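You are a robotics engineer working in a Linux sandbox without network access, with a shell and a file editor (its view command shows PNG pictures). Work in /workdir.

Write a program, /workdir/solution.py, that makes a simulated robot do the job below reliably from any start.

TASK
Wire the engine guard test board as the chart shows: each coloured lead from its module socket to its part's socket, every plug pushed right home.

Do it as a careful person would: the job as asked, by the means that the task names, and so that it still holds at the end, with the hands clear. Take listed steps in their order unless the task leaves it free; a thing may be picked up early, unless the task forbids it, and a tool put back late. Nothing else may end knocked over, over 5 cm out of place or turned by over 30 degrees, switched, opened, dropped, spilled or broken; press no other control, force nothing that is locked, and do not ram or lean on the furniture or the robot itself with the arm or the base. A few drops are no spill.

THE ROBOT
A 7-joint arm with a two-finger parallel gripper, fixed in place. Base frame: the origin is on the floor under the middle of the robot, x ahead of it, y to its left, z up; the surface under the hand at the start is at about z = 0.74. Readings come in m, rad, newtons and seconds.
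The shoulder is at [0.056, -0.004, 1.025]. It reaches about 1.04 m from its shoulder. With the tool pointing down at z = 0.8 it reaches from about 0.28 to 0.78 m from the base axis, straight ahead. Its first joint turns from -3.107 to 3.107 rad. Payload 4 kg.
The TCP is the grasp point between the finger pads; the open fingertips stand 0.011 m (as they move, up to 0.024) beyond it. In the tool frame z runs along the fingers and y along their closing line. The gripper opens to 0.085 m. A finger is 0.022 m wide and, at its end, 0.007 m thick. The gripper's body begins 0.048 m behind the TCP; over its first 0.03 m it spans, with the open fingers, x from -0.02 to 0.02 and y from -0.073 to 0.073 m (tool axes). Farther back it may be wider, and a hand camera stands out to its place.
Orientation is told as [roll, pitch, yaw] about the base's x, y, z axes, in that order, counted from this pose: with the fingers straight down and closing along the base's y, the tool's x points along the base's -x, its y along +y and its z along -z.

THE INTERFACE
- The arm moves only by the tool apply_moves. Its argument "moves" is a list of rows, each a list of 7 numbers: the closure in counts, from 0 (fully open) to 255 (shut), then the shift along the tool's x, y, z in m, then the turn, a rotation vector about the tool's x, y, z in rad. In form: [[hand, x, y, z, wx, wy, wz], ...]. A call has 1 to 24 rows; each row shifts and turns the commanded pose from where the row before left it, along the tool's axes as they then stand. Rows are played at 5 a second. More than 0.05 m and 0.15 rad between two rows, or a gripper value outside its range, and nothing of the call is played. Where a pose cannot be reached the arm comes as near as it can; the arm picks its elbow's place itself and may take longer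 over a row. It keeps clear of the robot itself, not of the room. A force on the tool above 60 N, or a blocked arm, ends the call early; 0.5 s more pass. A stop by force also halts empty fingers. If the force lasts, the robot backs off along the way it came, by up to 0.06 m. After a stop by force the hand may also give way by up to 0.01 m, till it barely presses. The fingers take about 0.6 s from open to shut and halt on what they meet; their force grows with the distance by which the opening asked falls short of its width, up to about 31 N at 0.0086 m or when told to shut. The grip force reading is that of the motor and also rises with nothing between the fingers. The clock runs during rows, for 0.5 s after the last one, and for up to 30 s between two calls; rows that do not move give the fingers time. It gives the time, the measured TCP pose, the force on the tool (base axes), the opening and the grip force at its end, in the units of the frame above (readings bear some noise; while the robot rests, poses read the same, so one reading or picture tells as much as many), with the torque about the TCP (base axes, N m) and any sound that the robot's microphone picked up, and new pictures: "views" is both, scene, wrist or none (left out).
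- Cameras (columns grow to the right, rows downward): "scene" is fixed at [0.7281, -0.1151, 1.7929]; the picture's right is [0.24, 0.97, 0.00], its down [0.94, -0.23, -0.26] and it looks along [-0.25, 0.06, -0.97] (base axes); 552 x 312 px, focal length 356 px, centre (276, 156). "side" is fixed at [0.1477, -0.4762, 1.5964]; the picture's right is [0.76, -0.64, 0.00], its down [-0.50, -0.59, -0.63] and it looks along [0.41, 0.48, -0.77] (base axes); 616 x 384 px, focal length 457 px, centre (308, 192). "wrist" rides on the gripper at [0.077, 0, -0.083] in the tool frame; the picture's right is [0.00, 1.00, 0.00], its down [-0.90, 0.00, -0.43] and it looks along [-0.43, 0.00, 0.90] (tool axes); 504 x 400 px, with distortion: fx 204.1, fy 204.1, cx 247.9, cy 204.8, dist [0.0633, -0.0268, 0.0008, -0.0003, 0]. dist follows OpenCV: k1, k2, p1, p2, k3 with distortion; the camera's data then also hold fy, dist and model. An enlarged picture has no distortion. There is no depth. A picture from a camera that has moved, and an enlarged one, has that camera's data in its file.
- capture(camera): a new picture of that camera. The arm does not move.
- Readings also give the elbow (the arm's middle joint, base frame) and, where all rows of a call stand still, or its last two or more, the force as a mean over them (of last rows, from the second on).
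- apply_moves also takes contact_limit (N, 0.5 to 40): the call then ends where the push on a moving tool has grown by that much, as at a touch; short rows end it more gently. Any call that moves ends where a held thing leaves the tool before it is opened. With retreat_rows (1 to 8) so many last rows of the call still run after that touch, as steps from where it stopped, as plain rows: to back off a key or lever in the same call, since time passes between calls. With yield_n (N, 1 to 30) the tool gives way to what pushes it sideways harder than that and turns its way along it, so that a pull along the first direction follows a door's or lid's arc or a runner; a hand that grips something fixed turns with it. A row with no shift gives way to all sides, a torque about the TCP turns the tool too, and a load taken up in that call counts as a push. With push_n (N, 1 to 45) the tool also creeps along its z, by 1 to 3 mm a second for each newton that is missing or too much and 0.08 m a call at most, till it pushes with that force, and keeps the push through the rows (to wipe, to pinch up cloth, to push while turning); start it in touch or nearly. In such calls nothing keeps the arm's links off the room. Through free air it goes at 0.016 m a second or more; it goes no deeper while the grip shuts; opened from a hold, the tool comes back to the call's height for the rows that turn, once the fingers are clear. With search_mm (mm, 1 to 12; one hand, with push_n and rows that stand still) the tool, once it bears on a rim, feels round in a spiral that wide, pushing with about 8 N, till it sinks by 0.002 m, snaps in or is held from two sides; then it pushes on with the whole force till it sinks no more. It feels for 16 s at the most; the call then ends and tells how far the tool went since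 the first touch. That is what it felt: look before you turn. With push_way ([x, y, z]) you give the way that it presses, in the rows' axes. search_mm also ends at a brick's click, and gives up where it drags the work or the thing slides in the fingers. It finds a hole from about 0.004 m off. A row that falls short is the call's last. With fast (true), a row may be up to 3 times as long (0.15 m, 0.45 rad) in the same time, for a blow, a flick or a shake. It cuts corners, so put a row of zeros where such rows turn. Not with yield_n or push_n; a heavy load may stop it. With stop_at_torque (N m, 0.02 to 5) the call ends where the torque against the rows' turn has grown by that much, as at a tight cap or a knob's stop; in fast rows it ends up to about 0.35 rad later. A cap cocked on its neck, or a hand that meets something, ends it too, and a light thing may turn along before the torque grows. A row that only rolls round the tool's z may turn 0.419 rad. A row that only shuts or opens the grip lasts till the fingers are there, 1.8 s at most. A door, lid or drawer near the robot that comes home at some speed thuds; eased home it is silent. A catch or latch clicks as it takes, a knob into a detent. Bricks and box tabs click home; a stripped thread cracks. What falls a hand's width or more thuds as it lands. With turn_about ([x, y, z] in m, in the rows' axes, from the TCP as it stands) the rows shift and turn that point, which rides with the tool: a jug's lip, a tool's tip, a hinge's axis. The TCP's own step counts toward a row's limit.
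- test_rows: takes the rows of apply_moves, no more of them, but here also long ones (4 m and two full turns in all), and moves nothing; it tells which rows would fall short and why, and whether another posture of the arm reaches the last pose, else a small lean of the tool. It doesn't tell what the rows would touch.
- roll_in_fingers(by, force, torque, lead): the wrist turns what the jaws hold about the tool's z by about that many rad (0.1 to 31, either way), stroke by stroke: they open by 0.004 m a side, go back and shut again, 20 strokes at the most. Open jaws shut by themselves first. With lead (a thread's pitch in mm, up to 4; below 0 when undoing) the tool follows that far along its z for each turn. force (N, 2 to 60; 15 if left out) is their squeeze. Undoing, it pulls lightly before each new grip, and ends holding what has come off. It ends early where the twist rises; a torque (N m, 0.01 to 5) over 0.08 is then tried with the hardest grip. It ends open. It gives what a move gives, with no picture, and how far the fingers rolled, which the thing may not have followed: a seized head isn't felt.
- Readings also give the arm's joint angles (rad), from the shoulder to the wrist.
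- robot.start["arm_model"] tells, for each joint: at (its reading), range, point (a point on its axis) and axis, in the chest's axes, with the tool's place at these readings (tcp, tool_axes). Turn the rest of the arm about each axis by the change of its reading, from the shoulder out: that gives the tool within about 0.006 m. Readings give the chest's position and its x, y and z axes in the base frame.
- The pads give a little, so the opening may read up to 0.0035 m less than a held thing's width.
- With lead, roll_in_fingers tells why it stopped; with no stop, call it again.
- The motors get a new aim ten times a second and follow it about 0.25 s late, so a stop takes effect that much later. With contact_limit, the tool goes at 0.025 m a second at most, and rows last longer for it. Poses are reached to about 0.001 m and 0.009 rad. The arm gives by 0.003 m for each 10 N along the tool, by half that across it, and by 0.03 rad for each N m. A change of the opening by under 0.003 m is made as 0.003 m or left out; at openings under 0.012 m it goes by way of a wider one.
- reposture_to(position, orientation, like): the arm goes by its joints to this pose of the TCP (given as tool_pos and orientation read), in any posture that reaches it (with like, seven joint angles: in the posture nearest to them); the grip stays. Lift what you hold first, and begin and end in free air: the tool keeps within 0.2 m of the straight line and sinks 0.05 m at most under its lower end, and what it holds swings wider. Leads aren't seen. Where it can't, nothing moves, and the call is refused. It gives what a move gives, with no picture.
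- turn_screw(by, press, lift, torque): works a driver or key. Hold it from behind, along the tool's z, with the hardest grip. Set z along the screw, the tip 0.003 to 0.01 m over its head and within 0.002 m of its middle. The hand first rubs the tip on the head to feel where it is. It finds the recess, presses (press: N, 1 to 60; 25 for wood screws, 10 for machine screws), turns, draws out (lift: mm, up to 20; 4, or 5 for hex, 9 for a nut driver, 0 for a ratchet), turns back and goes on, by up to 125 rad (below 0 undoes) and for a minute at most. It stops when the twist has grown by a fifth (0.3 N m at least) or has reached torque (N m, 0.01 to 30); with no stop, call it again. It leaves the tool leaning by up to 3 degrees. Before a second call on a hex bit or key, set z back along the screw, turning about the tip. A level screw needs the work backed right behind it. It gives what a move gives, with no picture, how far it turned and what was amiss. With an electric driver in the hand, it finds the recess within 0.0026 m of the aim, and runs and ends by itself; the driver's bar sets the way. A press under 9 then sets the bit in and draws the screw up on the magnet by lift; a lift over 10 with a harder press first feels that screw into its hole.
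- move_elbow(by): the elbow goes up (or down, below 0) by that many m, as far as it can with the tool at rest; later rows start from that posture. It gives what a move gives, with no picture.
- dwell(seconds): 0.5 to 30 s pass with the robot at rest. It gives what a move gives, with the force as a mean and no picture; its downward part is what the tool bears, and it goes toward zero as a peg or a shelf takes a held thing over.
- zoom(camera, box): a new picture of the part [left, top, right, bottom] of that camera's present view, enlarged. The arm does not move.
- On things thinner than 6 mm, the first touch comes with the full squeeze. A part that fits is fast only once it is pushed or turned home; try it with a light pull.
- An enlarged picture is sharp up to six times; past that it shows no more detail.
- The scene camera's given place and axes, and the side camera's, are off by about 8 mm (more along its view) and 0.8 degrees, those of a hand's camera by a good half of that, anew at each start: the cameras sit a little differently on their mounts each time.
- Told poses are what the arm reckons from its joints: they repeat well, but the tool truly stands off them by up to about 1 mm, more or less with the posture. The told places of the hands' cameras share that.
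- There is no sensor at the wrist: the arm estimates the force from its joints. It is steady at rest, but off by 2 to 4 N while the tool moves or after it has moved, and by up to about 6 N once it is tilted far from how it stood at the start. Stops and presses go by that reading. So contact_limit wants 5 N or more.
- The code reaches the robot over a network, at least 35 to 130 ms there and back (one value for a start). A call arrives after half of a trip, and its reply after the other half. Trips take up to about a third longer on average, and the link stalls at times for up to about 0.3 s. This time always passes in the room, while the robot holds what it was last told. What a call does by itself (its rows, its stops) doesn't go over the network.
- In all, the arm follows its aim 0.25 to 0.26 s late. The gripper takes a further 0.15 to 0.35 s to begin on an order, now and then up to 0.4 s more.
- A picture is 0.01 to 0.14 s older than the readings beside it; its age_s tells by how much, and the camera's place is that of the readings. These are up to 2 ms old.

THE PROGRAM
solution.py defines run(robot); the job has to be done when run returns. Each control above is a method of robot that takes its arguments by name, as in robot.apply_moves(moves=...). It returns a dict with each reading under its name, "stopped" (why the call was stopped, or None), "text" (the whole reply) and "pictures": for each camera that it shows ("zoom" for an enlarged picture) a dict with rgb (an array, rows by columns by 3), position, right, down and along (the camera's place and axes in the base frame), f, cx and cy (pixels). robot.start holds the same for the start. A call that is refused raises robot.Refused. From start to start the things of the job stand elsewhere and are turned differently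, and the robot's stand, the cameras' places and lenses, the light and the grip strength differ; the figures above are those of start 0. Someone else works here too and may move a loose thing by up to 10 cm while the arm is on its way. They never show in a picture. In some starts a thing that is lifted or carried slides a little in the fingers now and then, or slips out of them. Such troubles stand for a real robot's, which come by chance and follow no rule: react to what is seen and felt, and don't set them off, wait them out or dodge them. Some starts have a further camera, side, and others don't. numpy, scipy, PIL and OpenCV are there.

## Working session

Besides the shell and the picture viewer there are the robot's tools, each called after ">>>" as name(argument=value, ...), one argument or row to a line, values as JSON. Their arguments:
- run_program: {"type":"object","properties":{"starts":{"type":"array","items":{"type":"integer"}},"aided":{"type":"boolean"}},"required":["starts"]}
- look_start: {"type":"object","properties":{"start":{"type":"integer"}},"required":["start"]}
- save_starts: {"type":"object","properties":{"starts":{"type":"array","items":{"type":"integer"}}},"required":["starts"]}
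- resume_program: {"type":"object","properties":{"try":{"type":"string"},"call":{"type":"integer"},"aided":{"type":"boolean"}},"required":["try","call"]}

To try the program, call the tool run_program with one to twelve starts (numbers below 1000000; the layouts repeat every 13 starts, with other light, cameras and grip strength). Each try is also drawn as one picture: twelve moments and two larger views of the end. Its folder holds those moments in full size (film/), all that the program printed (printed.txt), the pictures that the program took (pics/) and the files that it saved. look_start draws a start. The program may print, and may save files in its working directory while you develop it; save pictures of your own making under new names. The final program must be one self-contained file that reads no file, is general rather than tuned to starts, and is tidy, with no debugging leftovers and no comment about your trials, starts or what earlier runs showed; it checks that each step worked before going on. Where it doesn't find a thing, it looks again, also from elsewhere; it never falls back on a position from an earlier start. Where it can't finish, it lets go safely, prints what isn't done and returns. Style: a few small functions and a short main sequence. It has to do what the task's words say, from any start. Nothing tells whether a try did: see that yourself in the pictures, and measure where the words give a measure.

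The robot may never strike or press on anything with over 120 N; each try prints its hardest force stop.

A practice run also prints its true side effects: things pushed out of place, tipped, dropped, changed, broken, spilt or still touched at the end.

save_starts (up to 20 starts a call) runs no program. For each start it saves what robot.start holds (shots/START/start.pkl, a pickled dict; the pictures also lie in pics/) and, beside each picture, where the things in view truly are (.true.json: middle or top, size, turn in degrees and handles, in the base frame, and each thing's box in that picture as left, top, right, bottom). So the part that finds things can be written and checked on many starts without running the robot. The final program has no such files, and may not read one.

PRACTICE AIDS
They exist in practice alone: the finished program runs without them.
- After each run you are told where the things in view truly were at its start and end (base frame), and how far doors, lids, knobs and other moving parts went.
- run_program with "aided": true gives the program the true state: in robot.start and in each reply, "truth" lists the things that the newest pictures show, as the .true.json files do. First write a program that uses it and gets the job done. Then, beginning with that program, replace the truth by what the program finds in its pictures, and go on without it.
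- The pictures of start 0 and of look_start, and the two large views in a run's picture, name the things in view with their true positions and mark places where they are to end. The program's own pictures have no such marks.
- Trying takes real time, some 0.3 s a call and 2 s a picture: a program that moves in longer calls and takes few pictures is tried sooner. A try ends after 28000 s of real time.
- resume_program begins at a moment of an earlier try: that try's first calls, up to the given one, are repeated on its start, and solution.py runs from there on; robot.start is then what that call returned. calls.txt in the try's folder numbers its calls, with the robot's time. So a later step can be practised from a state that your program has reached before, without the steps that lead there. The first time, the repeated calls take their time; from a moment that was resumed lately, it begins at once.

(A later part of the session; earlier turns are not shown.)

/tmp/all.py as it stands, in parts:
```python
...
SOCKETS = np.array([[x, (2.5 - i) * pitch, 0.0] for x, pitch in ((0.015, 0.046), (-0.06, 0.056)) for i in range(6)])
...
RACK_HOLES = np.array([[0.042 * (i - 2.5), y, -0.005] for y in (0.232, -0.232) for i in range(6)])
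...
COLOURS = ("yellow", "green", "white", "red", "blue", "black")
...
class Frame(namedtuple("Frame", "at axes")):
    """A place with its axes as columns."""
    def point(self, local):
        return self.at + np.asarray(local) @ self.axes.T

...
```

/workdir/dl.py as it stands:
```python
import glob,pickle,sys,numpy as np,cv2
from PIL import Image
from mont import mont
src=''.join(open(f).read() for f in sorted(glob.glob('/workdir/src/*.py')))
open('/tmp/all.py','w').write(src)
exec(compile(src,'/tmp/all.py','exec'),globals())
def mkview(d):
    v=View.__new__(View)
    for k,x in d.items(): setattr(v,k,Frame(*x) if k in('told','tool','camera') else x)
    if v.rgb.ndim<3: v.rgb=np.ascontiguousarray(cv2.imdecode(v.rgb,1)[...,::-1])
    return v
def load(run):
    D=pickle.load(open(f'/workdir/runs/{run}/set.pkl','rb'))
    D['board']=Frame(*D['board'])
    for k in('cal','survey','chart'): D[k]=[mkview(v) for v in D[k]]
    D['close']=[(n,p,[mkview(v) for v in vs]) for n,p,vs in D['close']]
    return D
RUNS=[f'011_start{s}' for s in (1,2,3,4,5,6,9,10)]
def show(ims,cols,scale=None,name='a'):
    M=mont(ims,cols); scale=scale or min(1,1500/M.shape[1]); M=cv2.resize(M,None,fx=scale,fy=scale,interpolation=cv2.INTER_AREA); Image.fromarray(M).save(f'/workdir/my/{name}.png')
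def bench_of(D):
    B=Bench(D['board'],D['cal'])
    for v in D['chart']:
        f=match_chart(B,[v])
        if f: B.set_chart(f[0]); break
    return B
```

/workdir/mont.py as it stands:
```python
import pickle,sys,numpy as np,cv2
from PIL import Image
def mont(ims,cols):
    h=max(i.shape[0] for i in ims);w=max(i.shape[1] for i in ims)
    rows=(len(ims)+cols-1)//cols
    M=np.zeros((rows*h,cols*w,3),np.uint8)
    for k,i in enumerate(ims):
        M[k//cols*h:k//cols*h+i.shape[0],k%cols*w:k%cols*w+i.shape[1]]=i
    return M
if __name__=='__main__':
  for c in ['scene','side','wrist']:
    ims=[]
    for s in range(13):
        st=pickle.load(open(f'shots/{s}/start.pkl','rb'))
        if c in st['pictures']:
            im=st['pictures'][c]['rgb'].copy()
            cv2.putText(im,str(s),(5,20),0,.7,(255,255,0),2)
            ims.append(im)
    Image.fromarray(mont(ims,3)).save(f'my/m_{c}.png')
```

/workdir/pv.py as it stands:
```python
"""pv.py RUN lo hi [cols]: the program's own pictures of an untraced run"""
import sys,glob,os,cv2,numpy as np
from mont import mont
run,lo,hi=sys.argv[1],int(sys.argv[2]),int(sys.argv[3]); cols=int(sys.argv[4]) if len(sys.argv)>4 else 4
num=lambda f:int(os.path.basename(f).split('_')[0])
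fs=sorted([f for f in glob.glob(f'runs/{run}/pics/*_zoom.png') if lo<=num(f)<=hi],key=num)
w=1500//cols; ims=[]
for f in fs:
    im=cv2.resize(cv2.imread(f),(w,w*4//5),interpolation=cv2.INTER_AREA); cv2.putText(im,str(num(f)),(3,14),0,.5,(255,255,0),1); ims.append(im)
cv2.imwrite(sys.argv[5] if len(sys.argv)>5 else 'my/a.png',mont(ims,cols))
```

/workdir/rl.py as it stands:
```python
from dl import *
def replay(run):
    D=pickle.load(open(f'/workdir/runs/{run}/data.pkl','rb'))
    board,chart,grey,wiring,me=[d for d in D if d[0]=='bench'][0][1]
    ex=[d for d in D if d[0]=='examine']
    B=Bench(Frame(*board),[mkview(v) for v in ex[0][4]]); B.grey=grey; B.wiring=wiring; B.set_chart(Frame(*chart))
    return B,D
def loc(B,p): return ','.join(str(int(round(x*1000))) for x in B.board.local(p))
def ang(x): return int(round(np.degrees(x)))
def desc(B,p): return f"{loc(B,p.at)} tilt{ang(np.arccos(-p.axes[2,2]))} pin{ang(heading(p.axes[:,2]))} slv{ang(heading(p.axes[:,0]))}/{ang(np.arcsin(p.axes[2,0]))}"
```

View /workdir/my/a.png

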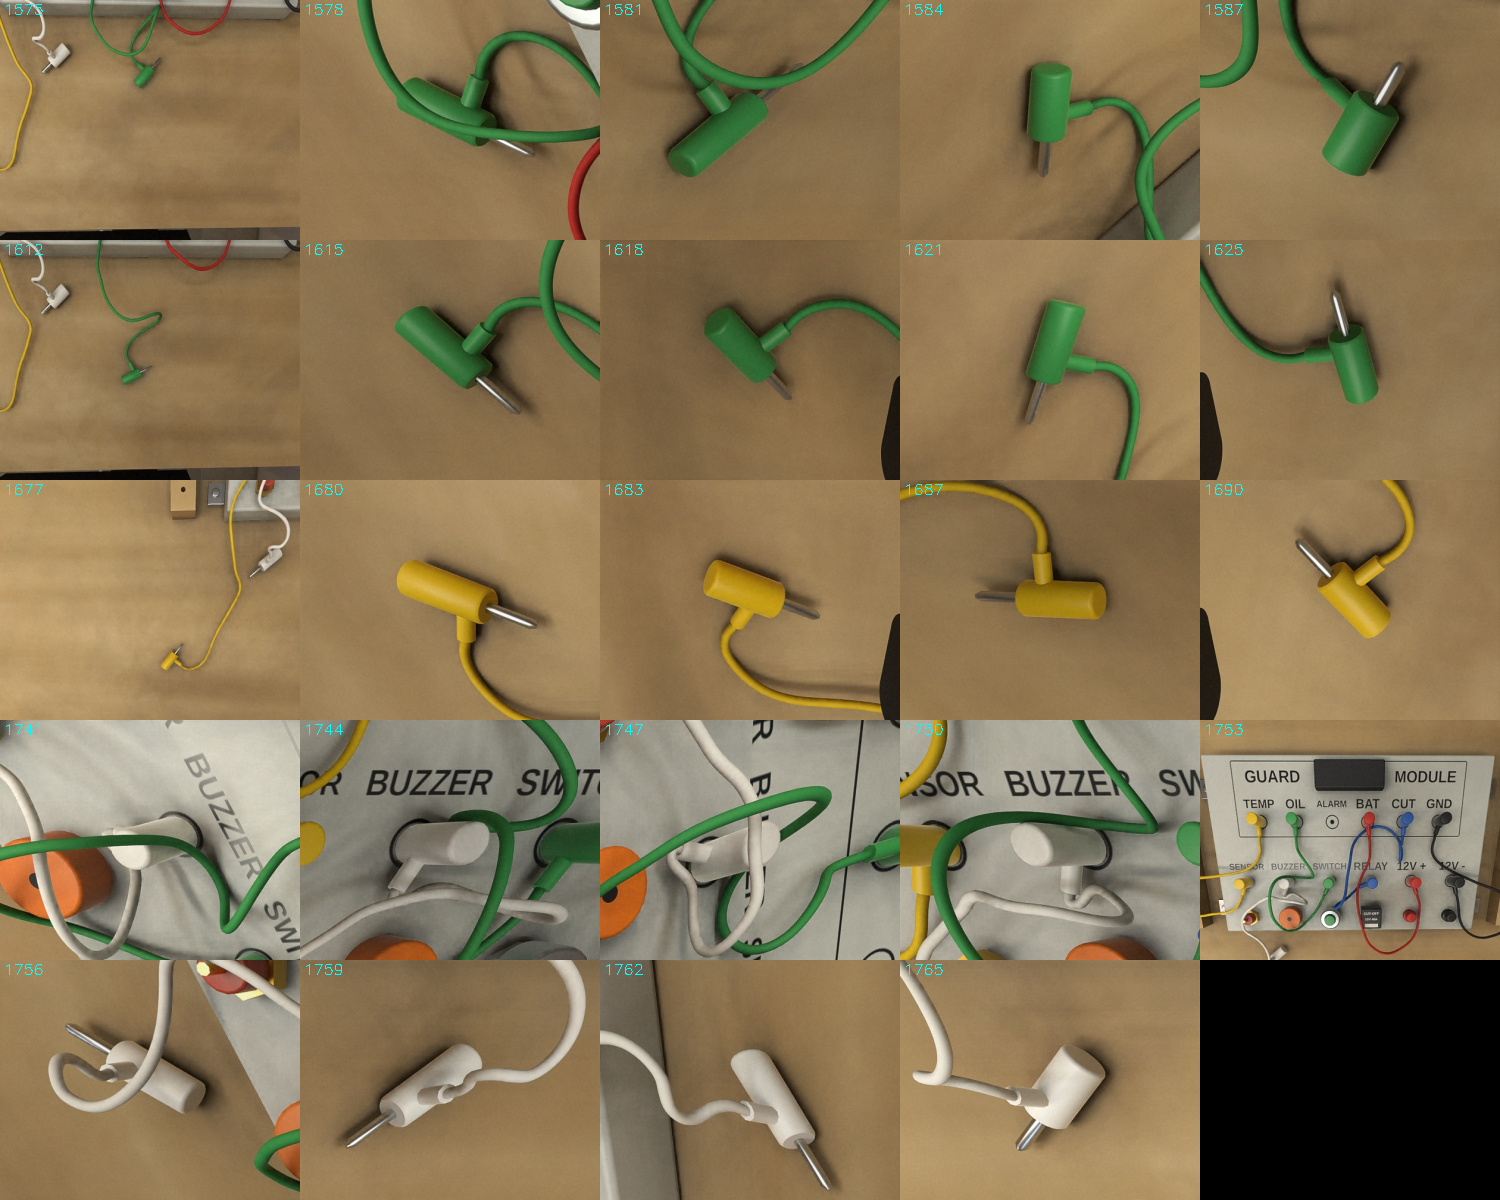

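```bash
cd /workdir && export OMP_NUM_THREADS=1 && cat > t_h.py <<'E'
from rl import *
import re
rows=[]
for run in sorted(glob.glob('runs/02[57]_*')+glob.glob('runs/031_*')):
    run=run.split('/')[1]
    try: D=pickle.load(open(f'runs/{run}/data.pkl','rb'))
    except Exception: continue
    b=[d for d in D if d[0]=='bench']
    if not b: continue
    board=Frame(*b[0][1][0]); holes=board.point(np.r_[SOCKETS,RACK_HOLES])
    for d in D:
        if d[0]=='examine' and d[6] is not None:
            p=Frame(*d[6]); i=np.linalg.norm((holes-p.at)[:,:2],axis=1).argmin()
            if np.linalg.norm((holes[i]-p.at)[:2])<.004 and p.axes[2,2]<-.9: rows.append((run,round(d[1]),d[2],i,(p.at-holes[i])[2]*1000))
for c in COLOURS:
    z=np.array([r[4] for r in rows if r[2]==c and r[3]>=12]); print(c,len(z),np.round(np.percentile(z,[0,5,25,50,75,95,100]),2))
for r in rows:
    if r[3]<12: print(r[:4],round(r[4],2))
E
python t_h.py; grep -h "press .* False" runs/027_*/log.txt runs/031_*/log.txt -H | cut -c1-200
```

```text
yellow 31 [-0.61 -0.45 -0.28 -0.13  0.02  0.28  0.55]
green 16 [-0.77 -0.74 -0.35 -0.26 -0.08  0.17  0.79]
white 34 [-0.88 -0.72 -0.39 -0.22 -0.02  0.18  0.29]
red 72 [-0.71 -0.54 -0.37 -0.22 -0.01  0.27  0.38]
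blue 30 [-0.77 -0.65 -0.33 -0.15  0.05  0.66  0.82]
black 53 [-0.69 -0.6  -0.47 -0.3  -0.13  0.11  1.69]
('025_start35', 1229, 'black', np.int64(11)) -2.92
('025_start37', 1384, 'white', np.int64(7)) 7.97
('025_start37', 5720, 'white', np.int64(7)) 6.7
('025_start38', 488, 'white', np.int64(7)) -1.45
('025_start38', 585, 'white', np.int64(7)) -0.86
('025_start42', 1498, 'black', np.int64(11)) -0.78
('025_start42', 1744, 'black', np.int64(11)) -0.5
('025_start42', 1923, 'black', np.int64(11)) 1.96
('025_start42', 2104, 'black', np.int64(11)) 1.94
('025_start42', 2322, 'black', np.int64(11)) 2.24
('025_start42', 3295, 'black', np.int64(11)) 2.12
('025_start42', 3517, 'black', np.int64(11)) 2.65
('025_start42', 3747, 'black', np.int64(11)) 1.93
('025_start42', 3983, 'black', np.int64(11)) 1.78
('025_start42', 4198, 'black', np.int64(11)) 2.29
('025_start42', 4429, 'black', np.int64(11)) 2.8
('025_start42', 4642, 'black', np.int64(11)) 2.61
('025_start42', 4908, 'black', np.int64(11)) 3.12
('025_start42', 5124, 'black', np.int64(11)) 2.6
('025_start42', 5338, 'black', np.int64(11)) 1.87
('025_start42', 5557, 'black', np.int64(11)) 2.63
('025_start42', 5775, 'black', np.int64(11)) 1.81
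('025_start42', 5998, 'black', np.int64(11)) 1.93
('025_start42', 6213, 'black', np.int64(11)) 2.7
('025_start42', 6429, 'black', np.int64(11)) 3.01
('025_start42', 6687, 'black', np.int64(11)) 2.2
('025_start42', 6910, 'black', np.int64(11)) 2.65
('025_start42', 7129, 'black', np.int64(11)) 2.64
('025_start42', 7358, 'black', np.int64(11)) 2.08
('025_start42', 7576, 'black', np.int64(11)) 1.94
('025_start42', 7794, 'black', np.int64(11)) 1.56
('025_start42', 8024, 'black', np.int64(11)) 2.24
('025_start42', 8253, 'black', np.int64(11)) 2.69
('025_start42', 8470, 'black', np.int64(11)) 2.03
('025_start42', 8698, 'black', np.int64(11)) 2.12
('025_start42', 8928, 'black', np.int64(11)) 1.95
('025_start42', 9150, 'black', np.int64(11)) 1.89
('025_start42', 9373, 'black', np.int64(11)) 1.95
('025_start42', 9598, 'black', np.int64(11)) 2.8
('025_start42', 9816, 'black', np.int64(11)) 1.88
('025_start42', 10040, 'black', np.int64(11)) 1.8
('025_start42', 10261, 'black', np.int64(11)) 1.97
('025_start42', 10482, 'black', np.int64(11)) 2.7
('025_start42', 10712, 'black', np.int64(11)) 2.81
('025_start42', 10970, 'black', np.int64(11)) 2.27
('025_start42', 11240, 'black', np.int64(11)) 2.44
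('025_start44', 1450, 'red', np.int64(3)) 2.22
('025_start44', 1876, 'yellow', np.int64(0)) 2.16
('025_start45', 1102, 'red', np.int64(10)) 12.39
('025_start45', 1827, 'red', np.int64(3)) 1.79
('025_start46', 1475, 'white', np.int64(7)) -1.11
('025_start46', 2368, 'yellow', np.int64(0)) 1.31
('027_start47', 1415, 'white', np.int64(2)) 0.99
('027_start49', 1449, 'red', np.int64(3)) 11.69
('027_start53', 1432, 'blue', np.int64(9)) 12.84
('027_start54', 1636, 'black', np.int64(5)) 1.69
('027_start54', 1916, 'red', np.int64(3)) 1.57
('027_start55', 364, 'yellow', np.int64(6)) -0.18
('027_start55', 1619, 'blue', np.int64(4)) 1.87
('027_start55', 2358, 'black', np.int64(5)) 2.49
('027_start57', 2167, 'yellow', np.int64(0)) 2.61
('031_start72', 2031, 'yellow', np.int64(0)) 2.35
('031_start72', 2233, 'yellow', np.int64(0)) 2.67
('031_start72', 2508, 'yellow', np.int64(0)) 2.28
('031_start72', 2719, 'yellow', np.int64(0)) 3.31
('031_start72', 2902, 'yellow', np.int64(0)) 2.34
('031_start72', 3121, 'yellow', np.int64(0)) 1.74
('031_start72', 3306, 'yellow', np.int64(0)) 1.5
('031_start72', 3530, 'yellow', np.int64(0)) 3.01
('031_start73', 2906, 'yellow', np.int64(0)) 1.43
('031_start79', 1764, 'white', np.int64(7)) -0.45
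('031_start83', 2236, 'yellow', np.int64(0)) 2.4
('031_start83', 2438, 'yellow', np.int64(0)) 2.57
('031_start83', 2706, 'yellow', np.int64(0)) 2.6
('031_start83', 2906, 'yellow', np.int64(0)) 2.8
runs/027_start47/log.txt:[1392]   press 2 False 19.4/2/2 6.0/18/4 5.6/21/4 4.7/21/2 4.2/24/2 1.5/26/3 1.4/30/4 1.4/33/4 1.0/37/5
runs/027_start49/log.txt:[1428]   press 3 False 19.8/0/2 11.9/22/8 11.9/24/7 11.9/27/5 11.8/30/5 11.8/30/4 11.8/35/7 11.7/37/4 11.7/40/5 11.7/43/8 11.6/48/7 11.6/48/7 11.6/48/6 11.6/47/3 11.6/50/8 12.
runs/027_start53/log.txt:[1411]   press 9 False 20.0/0/0 13.3/29/2
runs/027_start54/log.txt:[1618]   press 5 False 19.5/-2/1 5.7/11/3 5.7/14/4 5.2/17/4 5.2/20/5 4.5/22/5 4.2/25/6 1.5/25/3 1.5/28/6 1.4/32/7 1.3/33/7
runs/027_start54/log.txt:[1898]   press 3 False 19.3/-2/2 5.6/10/4 4.4/12/2 2.2/12/2 2.1/16/2 0.9/18/2 1.3/22/4
runs/027_start55/log.txt:[334]   press 6 False 19.7/0/0 6.1/18/3 5.2/21/3 1.0/19/2 1.0/23/3
runs/027_start55/log.txt:[1601]   press 4 False 19.3/1/2 5.4/14/3 4.6/17/1 4.5/18/1 4.0/23/1 1.9/24/2 1.9/27/3 1.9/30/3 1.9/33/2 2.3/36/1
runs/027_start55/log.txt:[2338]   press 5 False 19.6/1/2 5.1/14/5 4.6/16/3 3.8/19/4 2.2/20/4 2.1/25/5 2.0/28/7 1.2/28/5
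runs/027_start57/log.txt:[1561]   press 4 False 20.0/1/1 11.5/18/2 11.5/21/5 11.4/23/6 11.5/26/6 11.3/28/6 11.3/32/6 11.4/34/7 11.3/37/6 11.2/39/6 9.8/42/1
runs/027_start57/log.txt:[2146]   press 0 False 19.8/1/1 6.1/14/3 5.8/16/2 4.9/18/1 4.7/20/1 2.2/21/1 2.1/26/4 1.9/26/3 1.6/27/2
runs/031_start72/log.txt:[2011]   press 0 False 19.9/3/1 2.1/16/3 2.1/19/3 2.0/23/2 1.6/25/1 1.5/28/1 20.2/2/1 2.4/11/0
runs/031_start72/log.txt:[2118]   press 0 False 19.4/2/1 2.1/16/2 2.0/20/2 2.0/23/1 1.4/25/2 20.2/4/2 2.8/12/2
runs/031_start72/log.txt:[2488]   press 0 False 19.4/3/1 2.3/16/3 2.3/20/4 2.3/23/5 1.9/27/4 19.5/2/1 2.2/12/3
runs/031_start72/log.txt:[2603]   press 0 False 19.8/4/2 3.4/18/4 3.3/22/5 3.3/25/5 2.7/29/2 20.4/3/2 3.0/15/4
runs/031_start72/log.txt:[2881]   press 0 False 19.8/3/2 4.2/18/1 4.1/22/1 4.1/24/2 3.7/28/2 3.5/31/2 3.4/34/1 3.2/38/3 3.1/41/3 2.8/44/1 20.1/2/2 1.9/12/3
runs/031_start72/log.txt:[2988]   press 0 False 20.2/3/2 1.8/17/2 1.8/20/2 1.7/24/2 1.7/27/2 20.0/3/2 1.8/13/3
runs/031_start72/log.txt:[3280]   press 0 False 20.4/4/1 2.0/17/2 1.9/20/3 1.5/23/3 1.4/26/2 20.2/2/0 1.9/13/2
runs/031_start72/log.txt:[3406]   press 0 False 20.1/3/2 3.3/19/6 3.3/23/5 2.4/25/4 3.2/29/4 3.2/32/5 2.2/34/4 19.8/2/1 3.0/13/3
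runs/031_start73/log.txt:[2886]   press 0 False 19.6/2/2 1.8/16/5 1.7/19/4 1.7/23/4 1.7/26/4 19.8/-1/1 1.8/10/1
runs/031_start79/log.txt:[1545]   press 2 False 19.1/2/2 12.3/27/4 19.9/0/3 12.0/25/5
runs/031_start83/log.txt:[2216]   press 0 False 20.5/1/3 1.7/10/3 1.7/13/1 1.7/14/1 1.7/18/1 0.2/19/1 1.0/22/1 1.0/23/3 20.5/-2/0 2.1/8/3
runs/031_start83/log.txt:[2325]   press 0 False 19.5/1/1 2.0/10/1 2.0/12/2 2.0/16/2 1.4/17/2 1.5/19/3 1.5/22/4 1.5/24/2 20.5/-1/2 2.3/6/3
runs/031_start83/log.txt:[2689]   press 0 False 20.3/-2/1 2.3/9/1 2.3/12/2 2.2/15/2 1.2/16/2 1.2/20/2 1.2/22/3 20.0/-1/1 2.5/8/1
runs/031_start83/log.txt:[2796]   press 0 False 20.0/0/1 2.3/8/0 2.3/12/2 2.3/14/2 1.2/17/1 1.2/20/0 1.2/24/2 20.0/-1/1 2.7/7/3
```

```bash
cd /workdir && cat > dur.py <<'E'
import sys
L=[l.split() for l in open(f'runs/{sys.argv[1]}/calls.txt') if l[0].isdigit()]
run=[];t0=0
for l in L:
    t=float(l[1])
    if l[3]=='apply_moves': run.append((l[0],t,t-t0))
    else:
        if len(run)>8: print(run[0][0],int(run[0][1]),' '.join(f'{d:.1f}' for _,_,d in run))
        run=[]
    t0=t
E
python dur.py 032_start89; grep -h push_in runs/031_*/log.txt | python -c "
import sys,re,numpy as np
r=[]
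for l in sys.stdin:
    f=[int(x.split('/')[1]) for x in l.split() if x.count('/')==2]
    r.append((l.split()[2],max(f[:-2]) if len(f)>2 else 0,max(f),l.strip()))
print(np.percentile([a[1] for a in r if a[0]=='True'],[50,90,95,99,100]),np.percentile([a[2] for a in r if a[0]=='True'],[50,90,95,99,100]),len(r))
for a in r:
    if a[0]=='False' or a[2]>33: print(a[3][:230])
"
```

```text
83 139 2.3 1.6 2.2 2.4 1.6 2.0 2.0 2.2 9.6 2.0 2.2 3.6 2.4 1.4 2.0 1.6
137 237 5.4 1.6 1.8 2.2 2.2 1.4 1.9 2.0 5.6 1.0 9.6 5.0 2.4 3.4 2.0 2.0 1.2 1.2 1.2 1.2 1.0 1.6 1.2 1.2 1.2 1.2 1.2 1.2 1.2 2.0 1.4 2.0 2.2 1.4 2.0 2.8 1.2 1.2 1.2 1.5 2.6 2.4 1.8
231 419 3.4 1.6 2.2 2.3 1.6 2.2 2.0 8.9 2.2 2.4 1.4 2.0 1.6
285 518 4.5 1.8 2.2 2.2 1.4 2.0 2.2 3.8 9.5 3.6 2.4 3.4 2.0 2.0 1.2 1.2 1.2 1.2 1.2 1.4 1.6 1.2 1.4 1.4 2.0 1.0 1.4 1.9 2.8 1.2 1.2 1.2 1.6 2.6 2.4 1.8
357 642 2.8 2.0 2.2 2.4 1.4 2.0 2.0 1.9 9.6 5.0 2.3 3.3 2.0 2.0 1.2 1.2 1.2 1.2 1.2 1.4 1.6 1.2 1.2 1.2 1.2 1.2 1.8 1.4 2.0 1.0 1.5 2.0 2.8 1.2 1.2 1.2 1.6 2.6 2.4 1.8
433 789 5.4 1.4 2.0 2.1 2.2 1.4 2.0 2.0 5.4 2.0 2.2 2.5 1.6 2.0 2.0
484 875 4.4 1.6 2.2 2.4 1.6 2.0 2.0 3.8 9.5 4.2 2.2 3.4 2.0 2.0 1.2 1.1 1.3 1.2 1.1 1.4 1.6 1.2 1.2 1.2 1.3 1.2 1.2 2.0 1.4 2.0 1.0 1.3 2.0 2.9 1.1 1.2 1.2 1.6 2.6 2.4 1.8
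584 1041 5.4 1.4 1.6 2.4 2.4 1.4 1.9 2.0 5.6 0.8 9.6 4.6 2.2 3.4 2.0 2.0 1.2 1.1 1.2 1.3 1.2 1.2 1.8 1.5 1.2 1.2 1.4 1.4 2.0 2.2 1.4 2.0 2.8 1.2 1.2 1.2 1.6 2.6 2.4 1.8
663 1189 3.2 1.6 2.4 2.2 1.4 2.2 2.0 2.4 9.6 2.4 2.2 3.4 2.0 2.0 1.2 1.2 1.2 1.2 1.2 1.4 1.6 1.2 1.2 1.2 1.8 1.4 1.9 1.0 1.4 2.0 2.8 1.2 1.2 2.8 2.4 1.4 1.0 1.9 2.6 2.4 1.8 1.0 2.0 2.6 2.4 1.8 1.0 2.0 2.6 2.4 1.4 1.0 2.0 2.6 2.4 1.7
758 1367 4.4 1.6 2.4 2.4 1.4 2.0 2.0 3.4 9.6 2.4 2.2 3.5 2.4 1.4 2.0 3.0 1.3 2.0 2.7 2.3 1.8 1.0 2.0 2.6 2.4 1.8 1.0 2.0 2.6 2.4 1.5 1.0 2.0 2.6 2.4 1.8
831 1503 5.5 0.8 1.5 2.4 2.4 1.9 1.3 2.0 2.0 1.8
878 1571 3.9 1.8 2.2 2.2 1.4 2.0 2.0 3.4 9.6 4.8 2.4 3.4 2.0 2.0 1.2 1.2 1.2 1.2 1.1 1.4 1.6 1.2 1.2 1.2 1.2 1.8 1.4 2.0 1.0 1.4 2.0 2.8 1.2 1.1 1.2 1.6 2.6 2.4 1.8
954 1699 2.6 1.8 2.2 2.3 1.4 2.0 2.0 2.6 9.6 3.8 2.2 3.0 2.4 1.4 2.0 1.5
1007 1797 5.4 1.8 1.6 2.2 2.2 1.4 2.0 2.0 5.4 1.0 9.6 5.3 0.9 2.3 3.5 2.0 2.0 1.2 1.2 2.0 1.2 1.2 2.0 1.2 1.2 2.0 1.2 1.2 1.2 1.9 1.2 1.2 2.0 1.2 1.2 2.0 1.2 1.2 1.2 2.0 1.2 1.2 1.2 2.0 1.2 1.2 2.0 1.2 1.2 1.2 1.2 1.2 1.2 1.0 1.6 1.0 1.6 2.0 2.2 1.4 2.0 2.8 1.6 2.5 2.5 1.7
1138 2003 4.8 1.6 2.4 2.2 1.6 2.0 2.0 4.8 9.6 4.8 2.2 3.4 2.0 2.0 1.2 1.2 1.2 1.2 1.2 1.4 1.6 1.2 1.2 1.4 1.3 2.0 2.2 1.4 2.0 2.8 1.2 1.2 1.2 1.6 2.6 2.4 1.8
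1200 2121 4.6 1.6 2.2 2.3 1.4 2.0 2.0 6.1 2.2 2.4 1.4 2.0 1.8
1238 2186 3.2 2.0 2.4 2.4 1.4 2.0 2.0 5.0 2.2 2.4 1.4 2.0 1.4
1278 2247 5.4 2.4 1.8 2.4 2.4 1.4 2.0 2.0 12.5 2.3 2.0 2.0 1.2 1.2 1.2 1.2 1.2 1.2 1.4 1.5 1.2 1.2 1.2 1.8 1.4 2.0 2.4 1.4 2.0 2.8 1.2 1.2 1.2 1.2 1.6 2.6 2.4 1.8
1341 2360 4.8 1.5 2.4 2.4 1.4 2.0 2.0 14.2 1.4 2.2 2.0 2.0 1.2 1.2 1.2 1.2 1.0 1.6 1.1 1.2 1.2 1.2 1.2 1.8 1.2 2.0 2.2 1.4 2.0 2.8 1.2 1.2 1.2 1.1 1.6 2.6 2.4 1.8
1404 2472 3.0 1.8 2.4 2.2 1.4 2.0 2.0 4.6 2.3 2.3 1.4 2.0 1.8
1442 2538 5.1 1.8 2.2 2.2 1.4 2.0 2.0 9.2 4.2 2.2 2.0 2.0 1.2 1.1 1.3 1.2 1.1 1.4 1.6 1.2 1.2 1.2 1.2 1.2 1.2 2.0 1.4 2.0 2.2 1.6 2.0 2.8 1.1 1.2 1.2 1.6 2.6 2.4 1.8
1506 2656 3.0 1.8 2.4 2.4 1.4 2.0 2.0 7.7 2.2 2.4 1.8 2.0 1.9
1543 2722 4.7 1.6 2.3 2.4 1.6 2.0 2.0 14.1 2.2 2.0 2.0 1.2 1.2 1.2 1.1 1.2 1.2 1.4 1.6 1.2 1.2 1.2 1.8 1.4 2.0 2.2 1.4 2.0 2.8 1.2 1.2 1.3 1.2 1.6 2.6 2.4 1.8
1604 2835 3.8 1.7 2.4 2.3 1.3 2.0 2.0 9.0 2.2 2.0 2.0 1.2 1.2 1.2 1.2 1.2 1.4 1.6 1.1 1.2 1.2 1.3 1.2 1.8 1.4 2.0 2.9 1.4 2.0 2.8 1.2 1.2 1.2 1.2 1.6 2.6 2.4 1.6
1667 2946 5.4 2.4 1.8 2.3 2.4 1.8 2.0 2.0 8.1 6.0 2.2 2.0 2.0 1.2 1.2 1.2 1.2 1.2 1.4 1.5 1.3 1.2 1.1 1.2 1.2 1.8 1.4 2.0 2.2 1.4 2.0 2.8 1.2 1.2 1.2 1.6 2.6 2.4 1.3 1.0 2.0 2.6 2.4 1.4 1.0 2.0 2.6 2.4 1.4 1.0 2.0 2.6 2.4 1.4 1.0 2.0 2.6 2.4 1.3 1.0 2.0 2.6 2.4 1.4 1.0 2.0 2.6 2.4 2.4 1.0 2.0 2.6 2.4 1.4 1.0 2.0 2.5 2.4 1.4 1.0 2.0 2.6 2.4 1.4 1.0 2.0 2.6 2.4 1.4 1.0 2.0 2.6 2.3 1.4 1.0 2.0 2.6 2.4 2.0
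[20. 28. 29. 31. 48.] [20.   28.4  29.   32.62 50.  ] 159
[1988]   push_in False room10.2 5.2/12/2 4.8/15/3 4.1/18/2 3.6/22/3 1.3/21/2 1.2/25/4 -0.5/28/2 -0.4/3/1
[2097]   push_in False room13.4 5.7/13/2 5.1/16/4 4.2/19/4 2.9/19/2 2.9/23/3 2.0/26/4 1.2/28/4 -0.3/30/4 -0.1/6/2
[2466]   push_in True room10.0 5.3/13/2 4.9/16/2 4.3/19/3 2.4/19/3 2.4/23/3 1.7/27/4 1.5/29/3 1.2/33/3 1.0/37/6 0.9/39/4 0.7/43/7 0.7/48/6 0.6/50/6 1.0/6/3
[2582]   push_in False room13.4 5.1/14/4 4.5/15/3 4.3/19/4 4.0/22/5 3.7/24/4 3.3/28/5 2.0/29/3 0.9/31/2 0.9/34/5 0.8/39/5 0.7/41/5 0.5/46/6 0.4/49/4 0.3/52/7 0.3/52/5 0.2/51/4 0.7/5/1
[2852]   push_in False room2.1 5.5/13/2 4.8/16/2 4.5/18/2 3.4/21/2 2.2/23/2 2.0/26/2 0.4/28/2 -0.9/29/1 -0.7/5/1
[2967]   push_in False room13.4 5.5/13/4 5.0/15/6 4.6/17/5 3.9/20/5 2.1/22/4 1.8/26/6 1.4/29/5 -0.1/30/4 0.1/4/1
[3256]   push_in True room2.2 4.9/13/4 4.4/16/3 3.7/19/4 3.1/21/4 1.4/22/3 0.7/26/5 0.5/28/3 0.2/31/4 -0.9/34/5 -2.4/1/3
[3382]   push_in False room13.4 5.4/13/3 5.1/16/3 4.8/19/3 4.4/23/4 4.0/26/4 3.7/29/6 3.3/33/5 2.5/35/5 1.8/38/6 1.0/39/4 0.8/42/6 0.6/47/6 0.5/49/5 0.4/53/6 0.3/52/5 0.2/52/4 1.0/6/2
[2864]   push_in False room5.5 5.1/10/2 4.8/13/1 4.5/16/2 3.7/20/3 3.3/23/2 1.4/24/3 1.2/27/2 0.4/29/4 -0.8/33/5 -0.9/1/1
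[1527]   push_in False room7.2 12.4/10/2 12.3/13/2 12.3/17/2 12.2/20/2 12.0/24/2 11.0/26/3 9.9/27/2 9.3/30/3 8.0/33/5 7.9/35/2 7.8/40/5 7.7/43/4 7.7/46/4 7.5/51/7 7.5/51/5 7.4/51/5 7.4/0/2
[1773]   push_in False room3.2 11.2/13/7 11.1/16/8 11.2/19/6 11.1/22/7 11.0/25/8 10.9/30/10 10.8/33/6 10.6/37/8 9.9/40/9 9.4/41/6 9.0/44/9 8.6/47/9 -3.5/42/8 -3.5/4/2
[2301]   push_in False room13.4 5.6/8/2 5.0/8/1 4.3/12/2 2.9/13/2 2.9/16/3 2.7/19/3 2.5/21/2 2.2/25/3 1.9/27/4 1.7/28/3 -0.1/32/4 0.4/1/2
[2665]   push_in False room6.2 4.1/10/2 3.4/12/1 3.0/14/1 1.2/15/3 1.1/19/4 1.0/21/6 0.7/24/4 0.5/26/3 0.2/28/5 -0.2/30/3 0.6/1/2
[2773]   push_in False room13.4 4.6/9/2 4.1/13/4 4.0/14/3 2.2/16/2 2.2/19/2 1.9/22/4 1.7/22/2 1.5/26/4 1.0/28/4 -0.1/29/1 0.6/2/0
```

```bash
cd /workdir && grep -H push_in runs/03[01]_*/log.txt | python -c "
import sys
for l in sys.stdin:
    t=[x for x in l.split() if x.count('/')==2 and not x.startswith('runs')]
    if float(t[0].split('/')[0])>7.5: print(l.strip()[5:230])
"; grep -H "press .* True" runs/02[57]_*/log.txt runs/03[01]_*/log.txt | python -c "
import sys
for l in sys.stdin:
    t=[[float(y) for y in x.split('/')] for x in l.split() if x.count('/')==2 and not x.startswith('runs')]
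    if any(3<a<15 and f>29 for a,f,_ in t) or any(8<a<15 and f>20 for a,f,_ in t): print(l.strip()[5:230])
"; grep -H -i "! .*force" runs/02[57]_*/log.txt runs/03[01]_*/log.txt | cut -c1-220 | head -20
```

```text
031_start72/log.txt:[1313]   push_in True room6.5 7.9/13/3 7.8/16/3 7.8/21/4 7.7/23/3 7.5/27/5 0.9/22/3 0.9/4/0
031_start73/log.txt:[1340]   push_in True room6.5 10.4/10/2 10.3/14/2 7.5/12/2 7.4/16/1 7.2/21/2 3.7/19/4 3.6/22/5 3.5/26/5 -2.4/19/6 -2.4/2/1
031_start76/log.txt:[820]   push_in True room13.4 10.2/11/2 10.2/15/3 10.1/20/3 5.2/13/1 5.1/17/1 5.1/23/4 3.2/23/3 3.1/28/4 -1.9/23/3 -1.9/1/1
031_start76/log.txt:[1468]   push_in True room4.5 11.5/9/2 11.3/12/3 10.6/15/4 9.4/17/3 5.5/15/4 5.5/0/1
031_start79/log.txt:[350]   push_in True room5.2 10.8/16/4 8.3/14/2 8.1/18/3 5.4/18/4 5.3/23/4 4.5/26/5 3.4/28/3 3.3/31/6 -2.0/29/4 -2.0/5/1
031_start79/log.txt:[1527]   push_in False room7.2 12.4/10/2 12.3/13/2 12.3/17/2 12.2/20/2 12.0/24/2 11.0/26/3 9.9/27/2 9.3/30/3 8.0/33/5 7.9/35/2 7.8/40/5 7.7/43/4 7.7/46/4 7.5/51/7 7.5/51/5 7.4/51/5 7.4/0/2
031_start81/log.txt:[336]   push_in True room13.4 9.4/11/4 8.9/15/4 8.2/18/3 7.8/21/4 3.3/18/1 3.2/1/1
031_start81/log.txt:[1773]   push_in False room3.2 11.2/13/7 11.1/16/8 11.2/19/6 11.1/22/7 11.0/25/8 10.9/30/10 10.8/33/6 10.6/37/8 9.9/40/9 9.4/41/6 9.0/44/9 8.6/47/9 -3.5/42/8 -3.5/4/2
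025_start38/log.txt:[2586]   press 1 True 20.0/3/0 5.7/18/4 5.2/20/2 4.7/22/2 4.6/26/4 4.1/30/3 -0.1/33/6
025_start41/log.txt:[1277]   press 3 True 19.1/2/1 5.6/14/1 4.5/17/1 4.3/19/0 4.0/24/1 3.7/27/1 3.6/31/4 -0.6/26/2
025_start45/log.txt:[932]   press 11 True 20.3/0/1 5.8/16/4 5.6/18/4 5.0/20/3 4.3/22/3 4.1/26/4 4.1/30/7 -0.1/1/1
025_start46/log.txt:[2714]   press 1 True 19.6/3/2 5.2/15/2 5.1/19/2 4.9/22/2 4.5/26/3 4.4/29/4 4.2/32/4 -0.1/28/4
027_start47/log.txt:[1492]   press 2 True 19.4/2/1 6.5/18/5 6.1/22/5 5.1/22/3 4.9/25/3 4.2/28/4 4.2/33/6 0.1/138/2
027_start48/log.txt:[1471]   press 4 True 19.8/-2/2 11.4/24/9 11.4/27/9 11.4/30/8 11.4/33/8 11.4/34/7 11.3/39/9 11.3/42/8 11.3/46/8 11.3/46/9 -0.6/30/4
027_start50/log.txt:[1347]   press 7 True 19.7/2/1 5.9/22/4 5.3/26/4 4.8/28/3 3.8/31/2 -0.5/28/0
027_start51/log.txt:[806]   press 9 True 20.0/2/2 5.5/19/2 4.9/23/3 4.2/26/4 3.7/30/6 -0.7/26/7
027_start52/log.txt:[1940]   press 5 True 19.3/1/2 5.9/18/6 5.9/21/6 5.7/24/6 5.6/28/7 4.9/30/7 4.9/33/9 4.5/36/9 -0.4/31/8
027_start55/log.txt:[2916]   press 1 True 19.8/2/1 6.0/16/5 5.5/20/6 5.0/23/5 4.5/26/4 4.3/30/6 4.2/34/7 -0.5/29/4
027_start57/log.txt:[1309]   press 9 True 19.9/1/1 7.6/18/3 5.6/19/3 5.6/23/4 5.4/26/4 4.7/27/4 4.6/32/6 -0.1/29/2
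runs/025_start36/log.txt:[194]    ! stopped in row 3: the force on the tool passed its limit at 60 N (the readings are from after the stop); the commanded pose is now the measured one ['heard: snap'] F [0.6, 1.0, 0.8] w 
runs/025_start37/log.txt:[1585]    ! stopped in row 7: the force on the tool changed by as much as was asked; the commanded pose now lies on the row's line, as far along as the tool got [] F [-1.2, -1.5, -9.0] w 0.0135
runs/025_start37/log.txt:[2507]    ! stopped in row 7: the force on the tool changed by as much as was asked; the commanded pose now lies on the row's line, as far along as the tool got [] F [-3.8, -1.0, -4.8] w 0.0135
runs/025_start38/log.txt:[1824]    ! stopped in row 3: the force on the tool changed by as much as was asked; the commanded pose now lies on the row's line, as far along as the tool got [] F [5.5, -0.2, -1.2] w 0.0027
runs/025_start38/log.txt:[1828]    ! stopped in row 3: the force on the tool changed by as much as was asked; the commanded pose now lies on the row's line, as far along as the tool got [] F [6.1, -1.2, -2.2] w 0.0027
runs/025_start39/log.txt:[705]    ! stopped in row 3: the force on the tool passed its limit at 60 N (the readings are from after the stop); the commanded pose is now the measured one ['heard: snap'] F [1.7, 0.4, 2.1] w 
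runs/025_start40/log.txt:[1118]    ! stopped in row 3: the force on the tool passed its limit at 60 N (the readings are from after the stop); the commanded pose is now the measured one ['heard: snap'] F [-0.1, -0.1, 3.1]
runs/025_start42/log.txt:[1192]    ! stopped in row 3: the force on the tool changed by as much as was asked; the commanded pose now lies on the row's line, as far along as the tool got [] F [5.0, 2.9, -3.3] w 0.0131
runs/025_start42/log.txt:[1194]    ! stopped in row 3: the force on the tool changed by as much as was asked; the commanded pose now lies on the row's line, as far along as the tool got [] F [5.8, 2.5, -4.6] w 0.0131
runs/025_start42/log.txt:[1841]    ! stopped in row 3: the force on the tool passed its limit at 73 N (the readings are from after the stop); the commanded pose is now the measured one ['heard: snap'] F [-0.1, 0.2, 1.7] 
runs/025_start42/log.txt:[3861]    ! stopped in row 2: the force on the tool passed its limit at 60 N (the readings are from after the stop); the commanded pose is now the measured one ['heard: snap'] F [0.3, -0.2, 3.9] 
runs/025_start42/log.txt:[5220]    ! stopped in row 3: the force on the tool passed its limit at 63 N (the readings are from after the stop); the commanded pose is now the measured one ['heard: snap'] F [0.5, -1.7, 0.1] 
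runs/025_start42/log.txt:[9029]    ! stopped in row 3: the force on the tool passed its limit at 60 N (the readings are from after the stop); the commanded pose is now the measured one ['heard: snap'] F [0.2, 0.7, -0.6] 
runs/025_start43/log.txt:[187]    ! stopped in row 7: the force on the tool changed by as much as was asked; the commanded pose now lies on the row's line, as far along as the tool got [] F [0.1, 0.9, -6.8] w 0.0136
runs/025_start43/log.txt:[1628]    ! stopped in row 7: the force on the tool changed by as much as was asked; the commanded pose now lies on the row's line, as far along as the tool got [] F [-1.8, 0.2, -4.5] w 0.0136
runs/025_start43/log.txt:[1804]    ! stopped in row 3: the force on the tool passed its limit at 60 N (the readings are from after the stop); the commanded pose is now the measured one ['heard: snap'] F [-1.0, -0.3, 5.2]
runs/025_start43/log.txt:[4800]    ! stopped in row 3: the force on the tool changed by as much as was asked; the commanded pose now lies on the row's line, as far along as the tool got [] F [3.8, 4.3, 1.0] w 0.0015
runs/025_start43/log.txt:[4803]    ! stopped in row 3: the force on the tool changed by as much as was asked; the commanded pose now lies on the row's line, as far along as the tool got [] F [5.7, 4.2, -1.2] w 0.0015
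runs/025_start44/log.txt:[1317]    ! stopped in row 3: the force on the tool passed its limit at 60 N (the readings are from after the stop); the commanded pose is now the measured one ['heard: snap'] F [-0.4, -0.2, 0.2]
runs/025_start44/log.txt:[1957]    ! stopped in row 2: the force on the tool passed its limit at 60 N (the readings are from after the stop); the commanded pose is now the measured one ['heard: snap'] F [-0.7, -1.4, 0.1]
```

```bash
cd /workdir && python pv.py 032_start89 640 900 7 my/a.png
```

```text
(no output)
```

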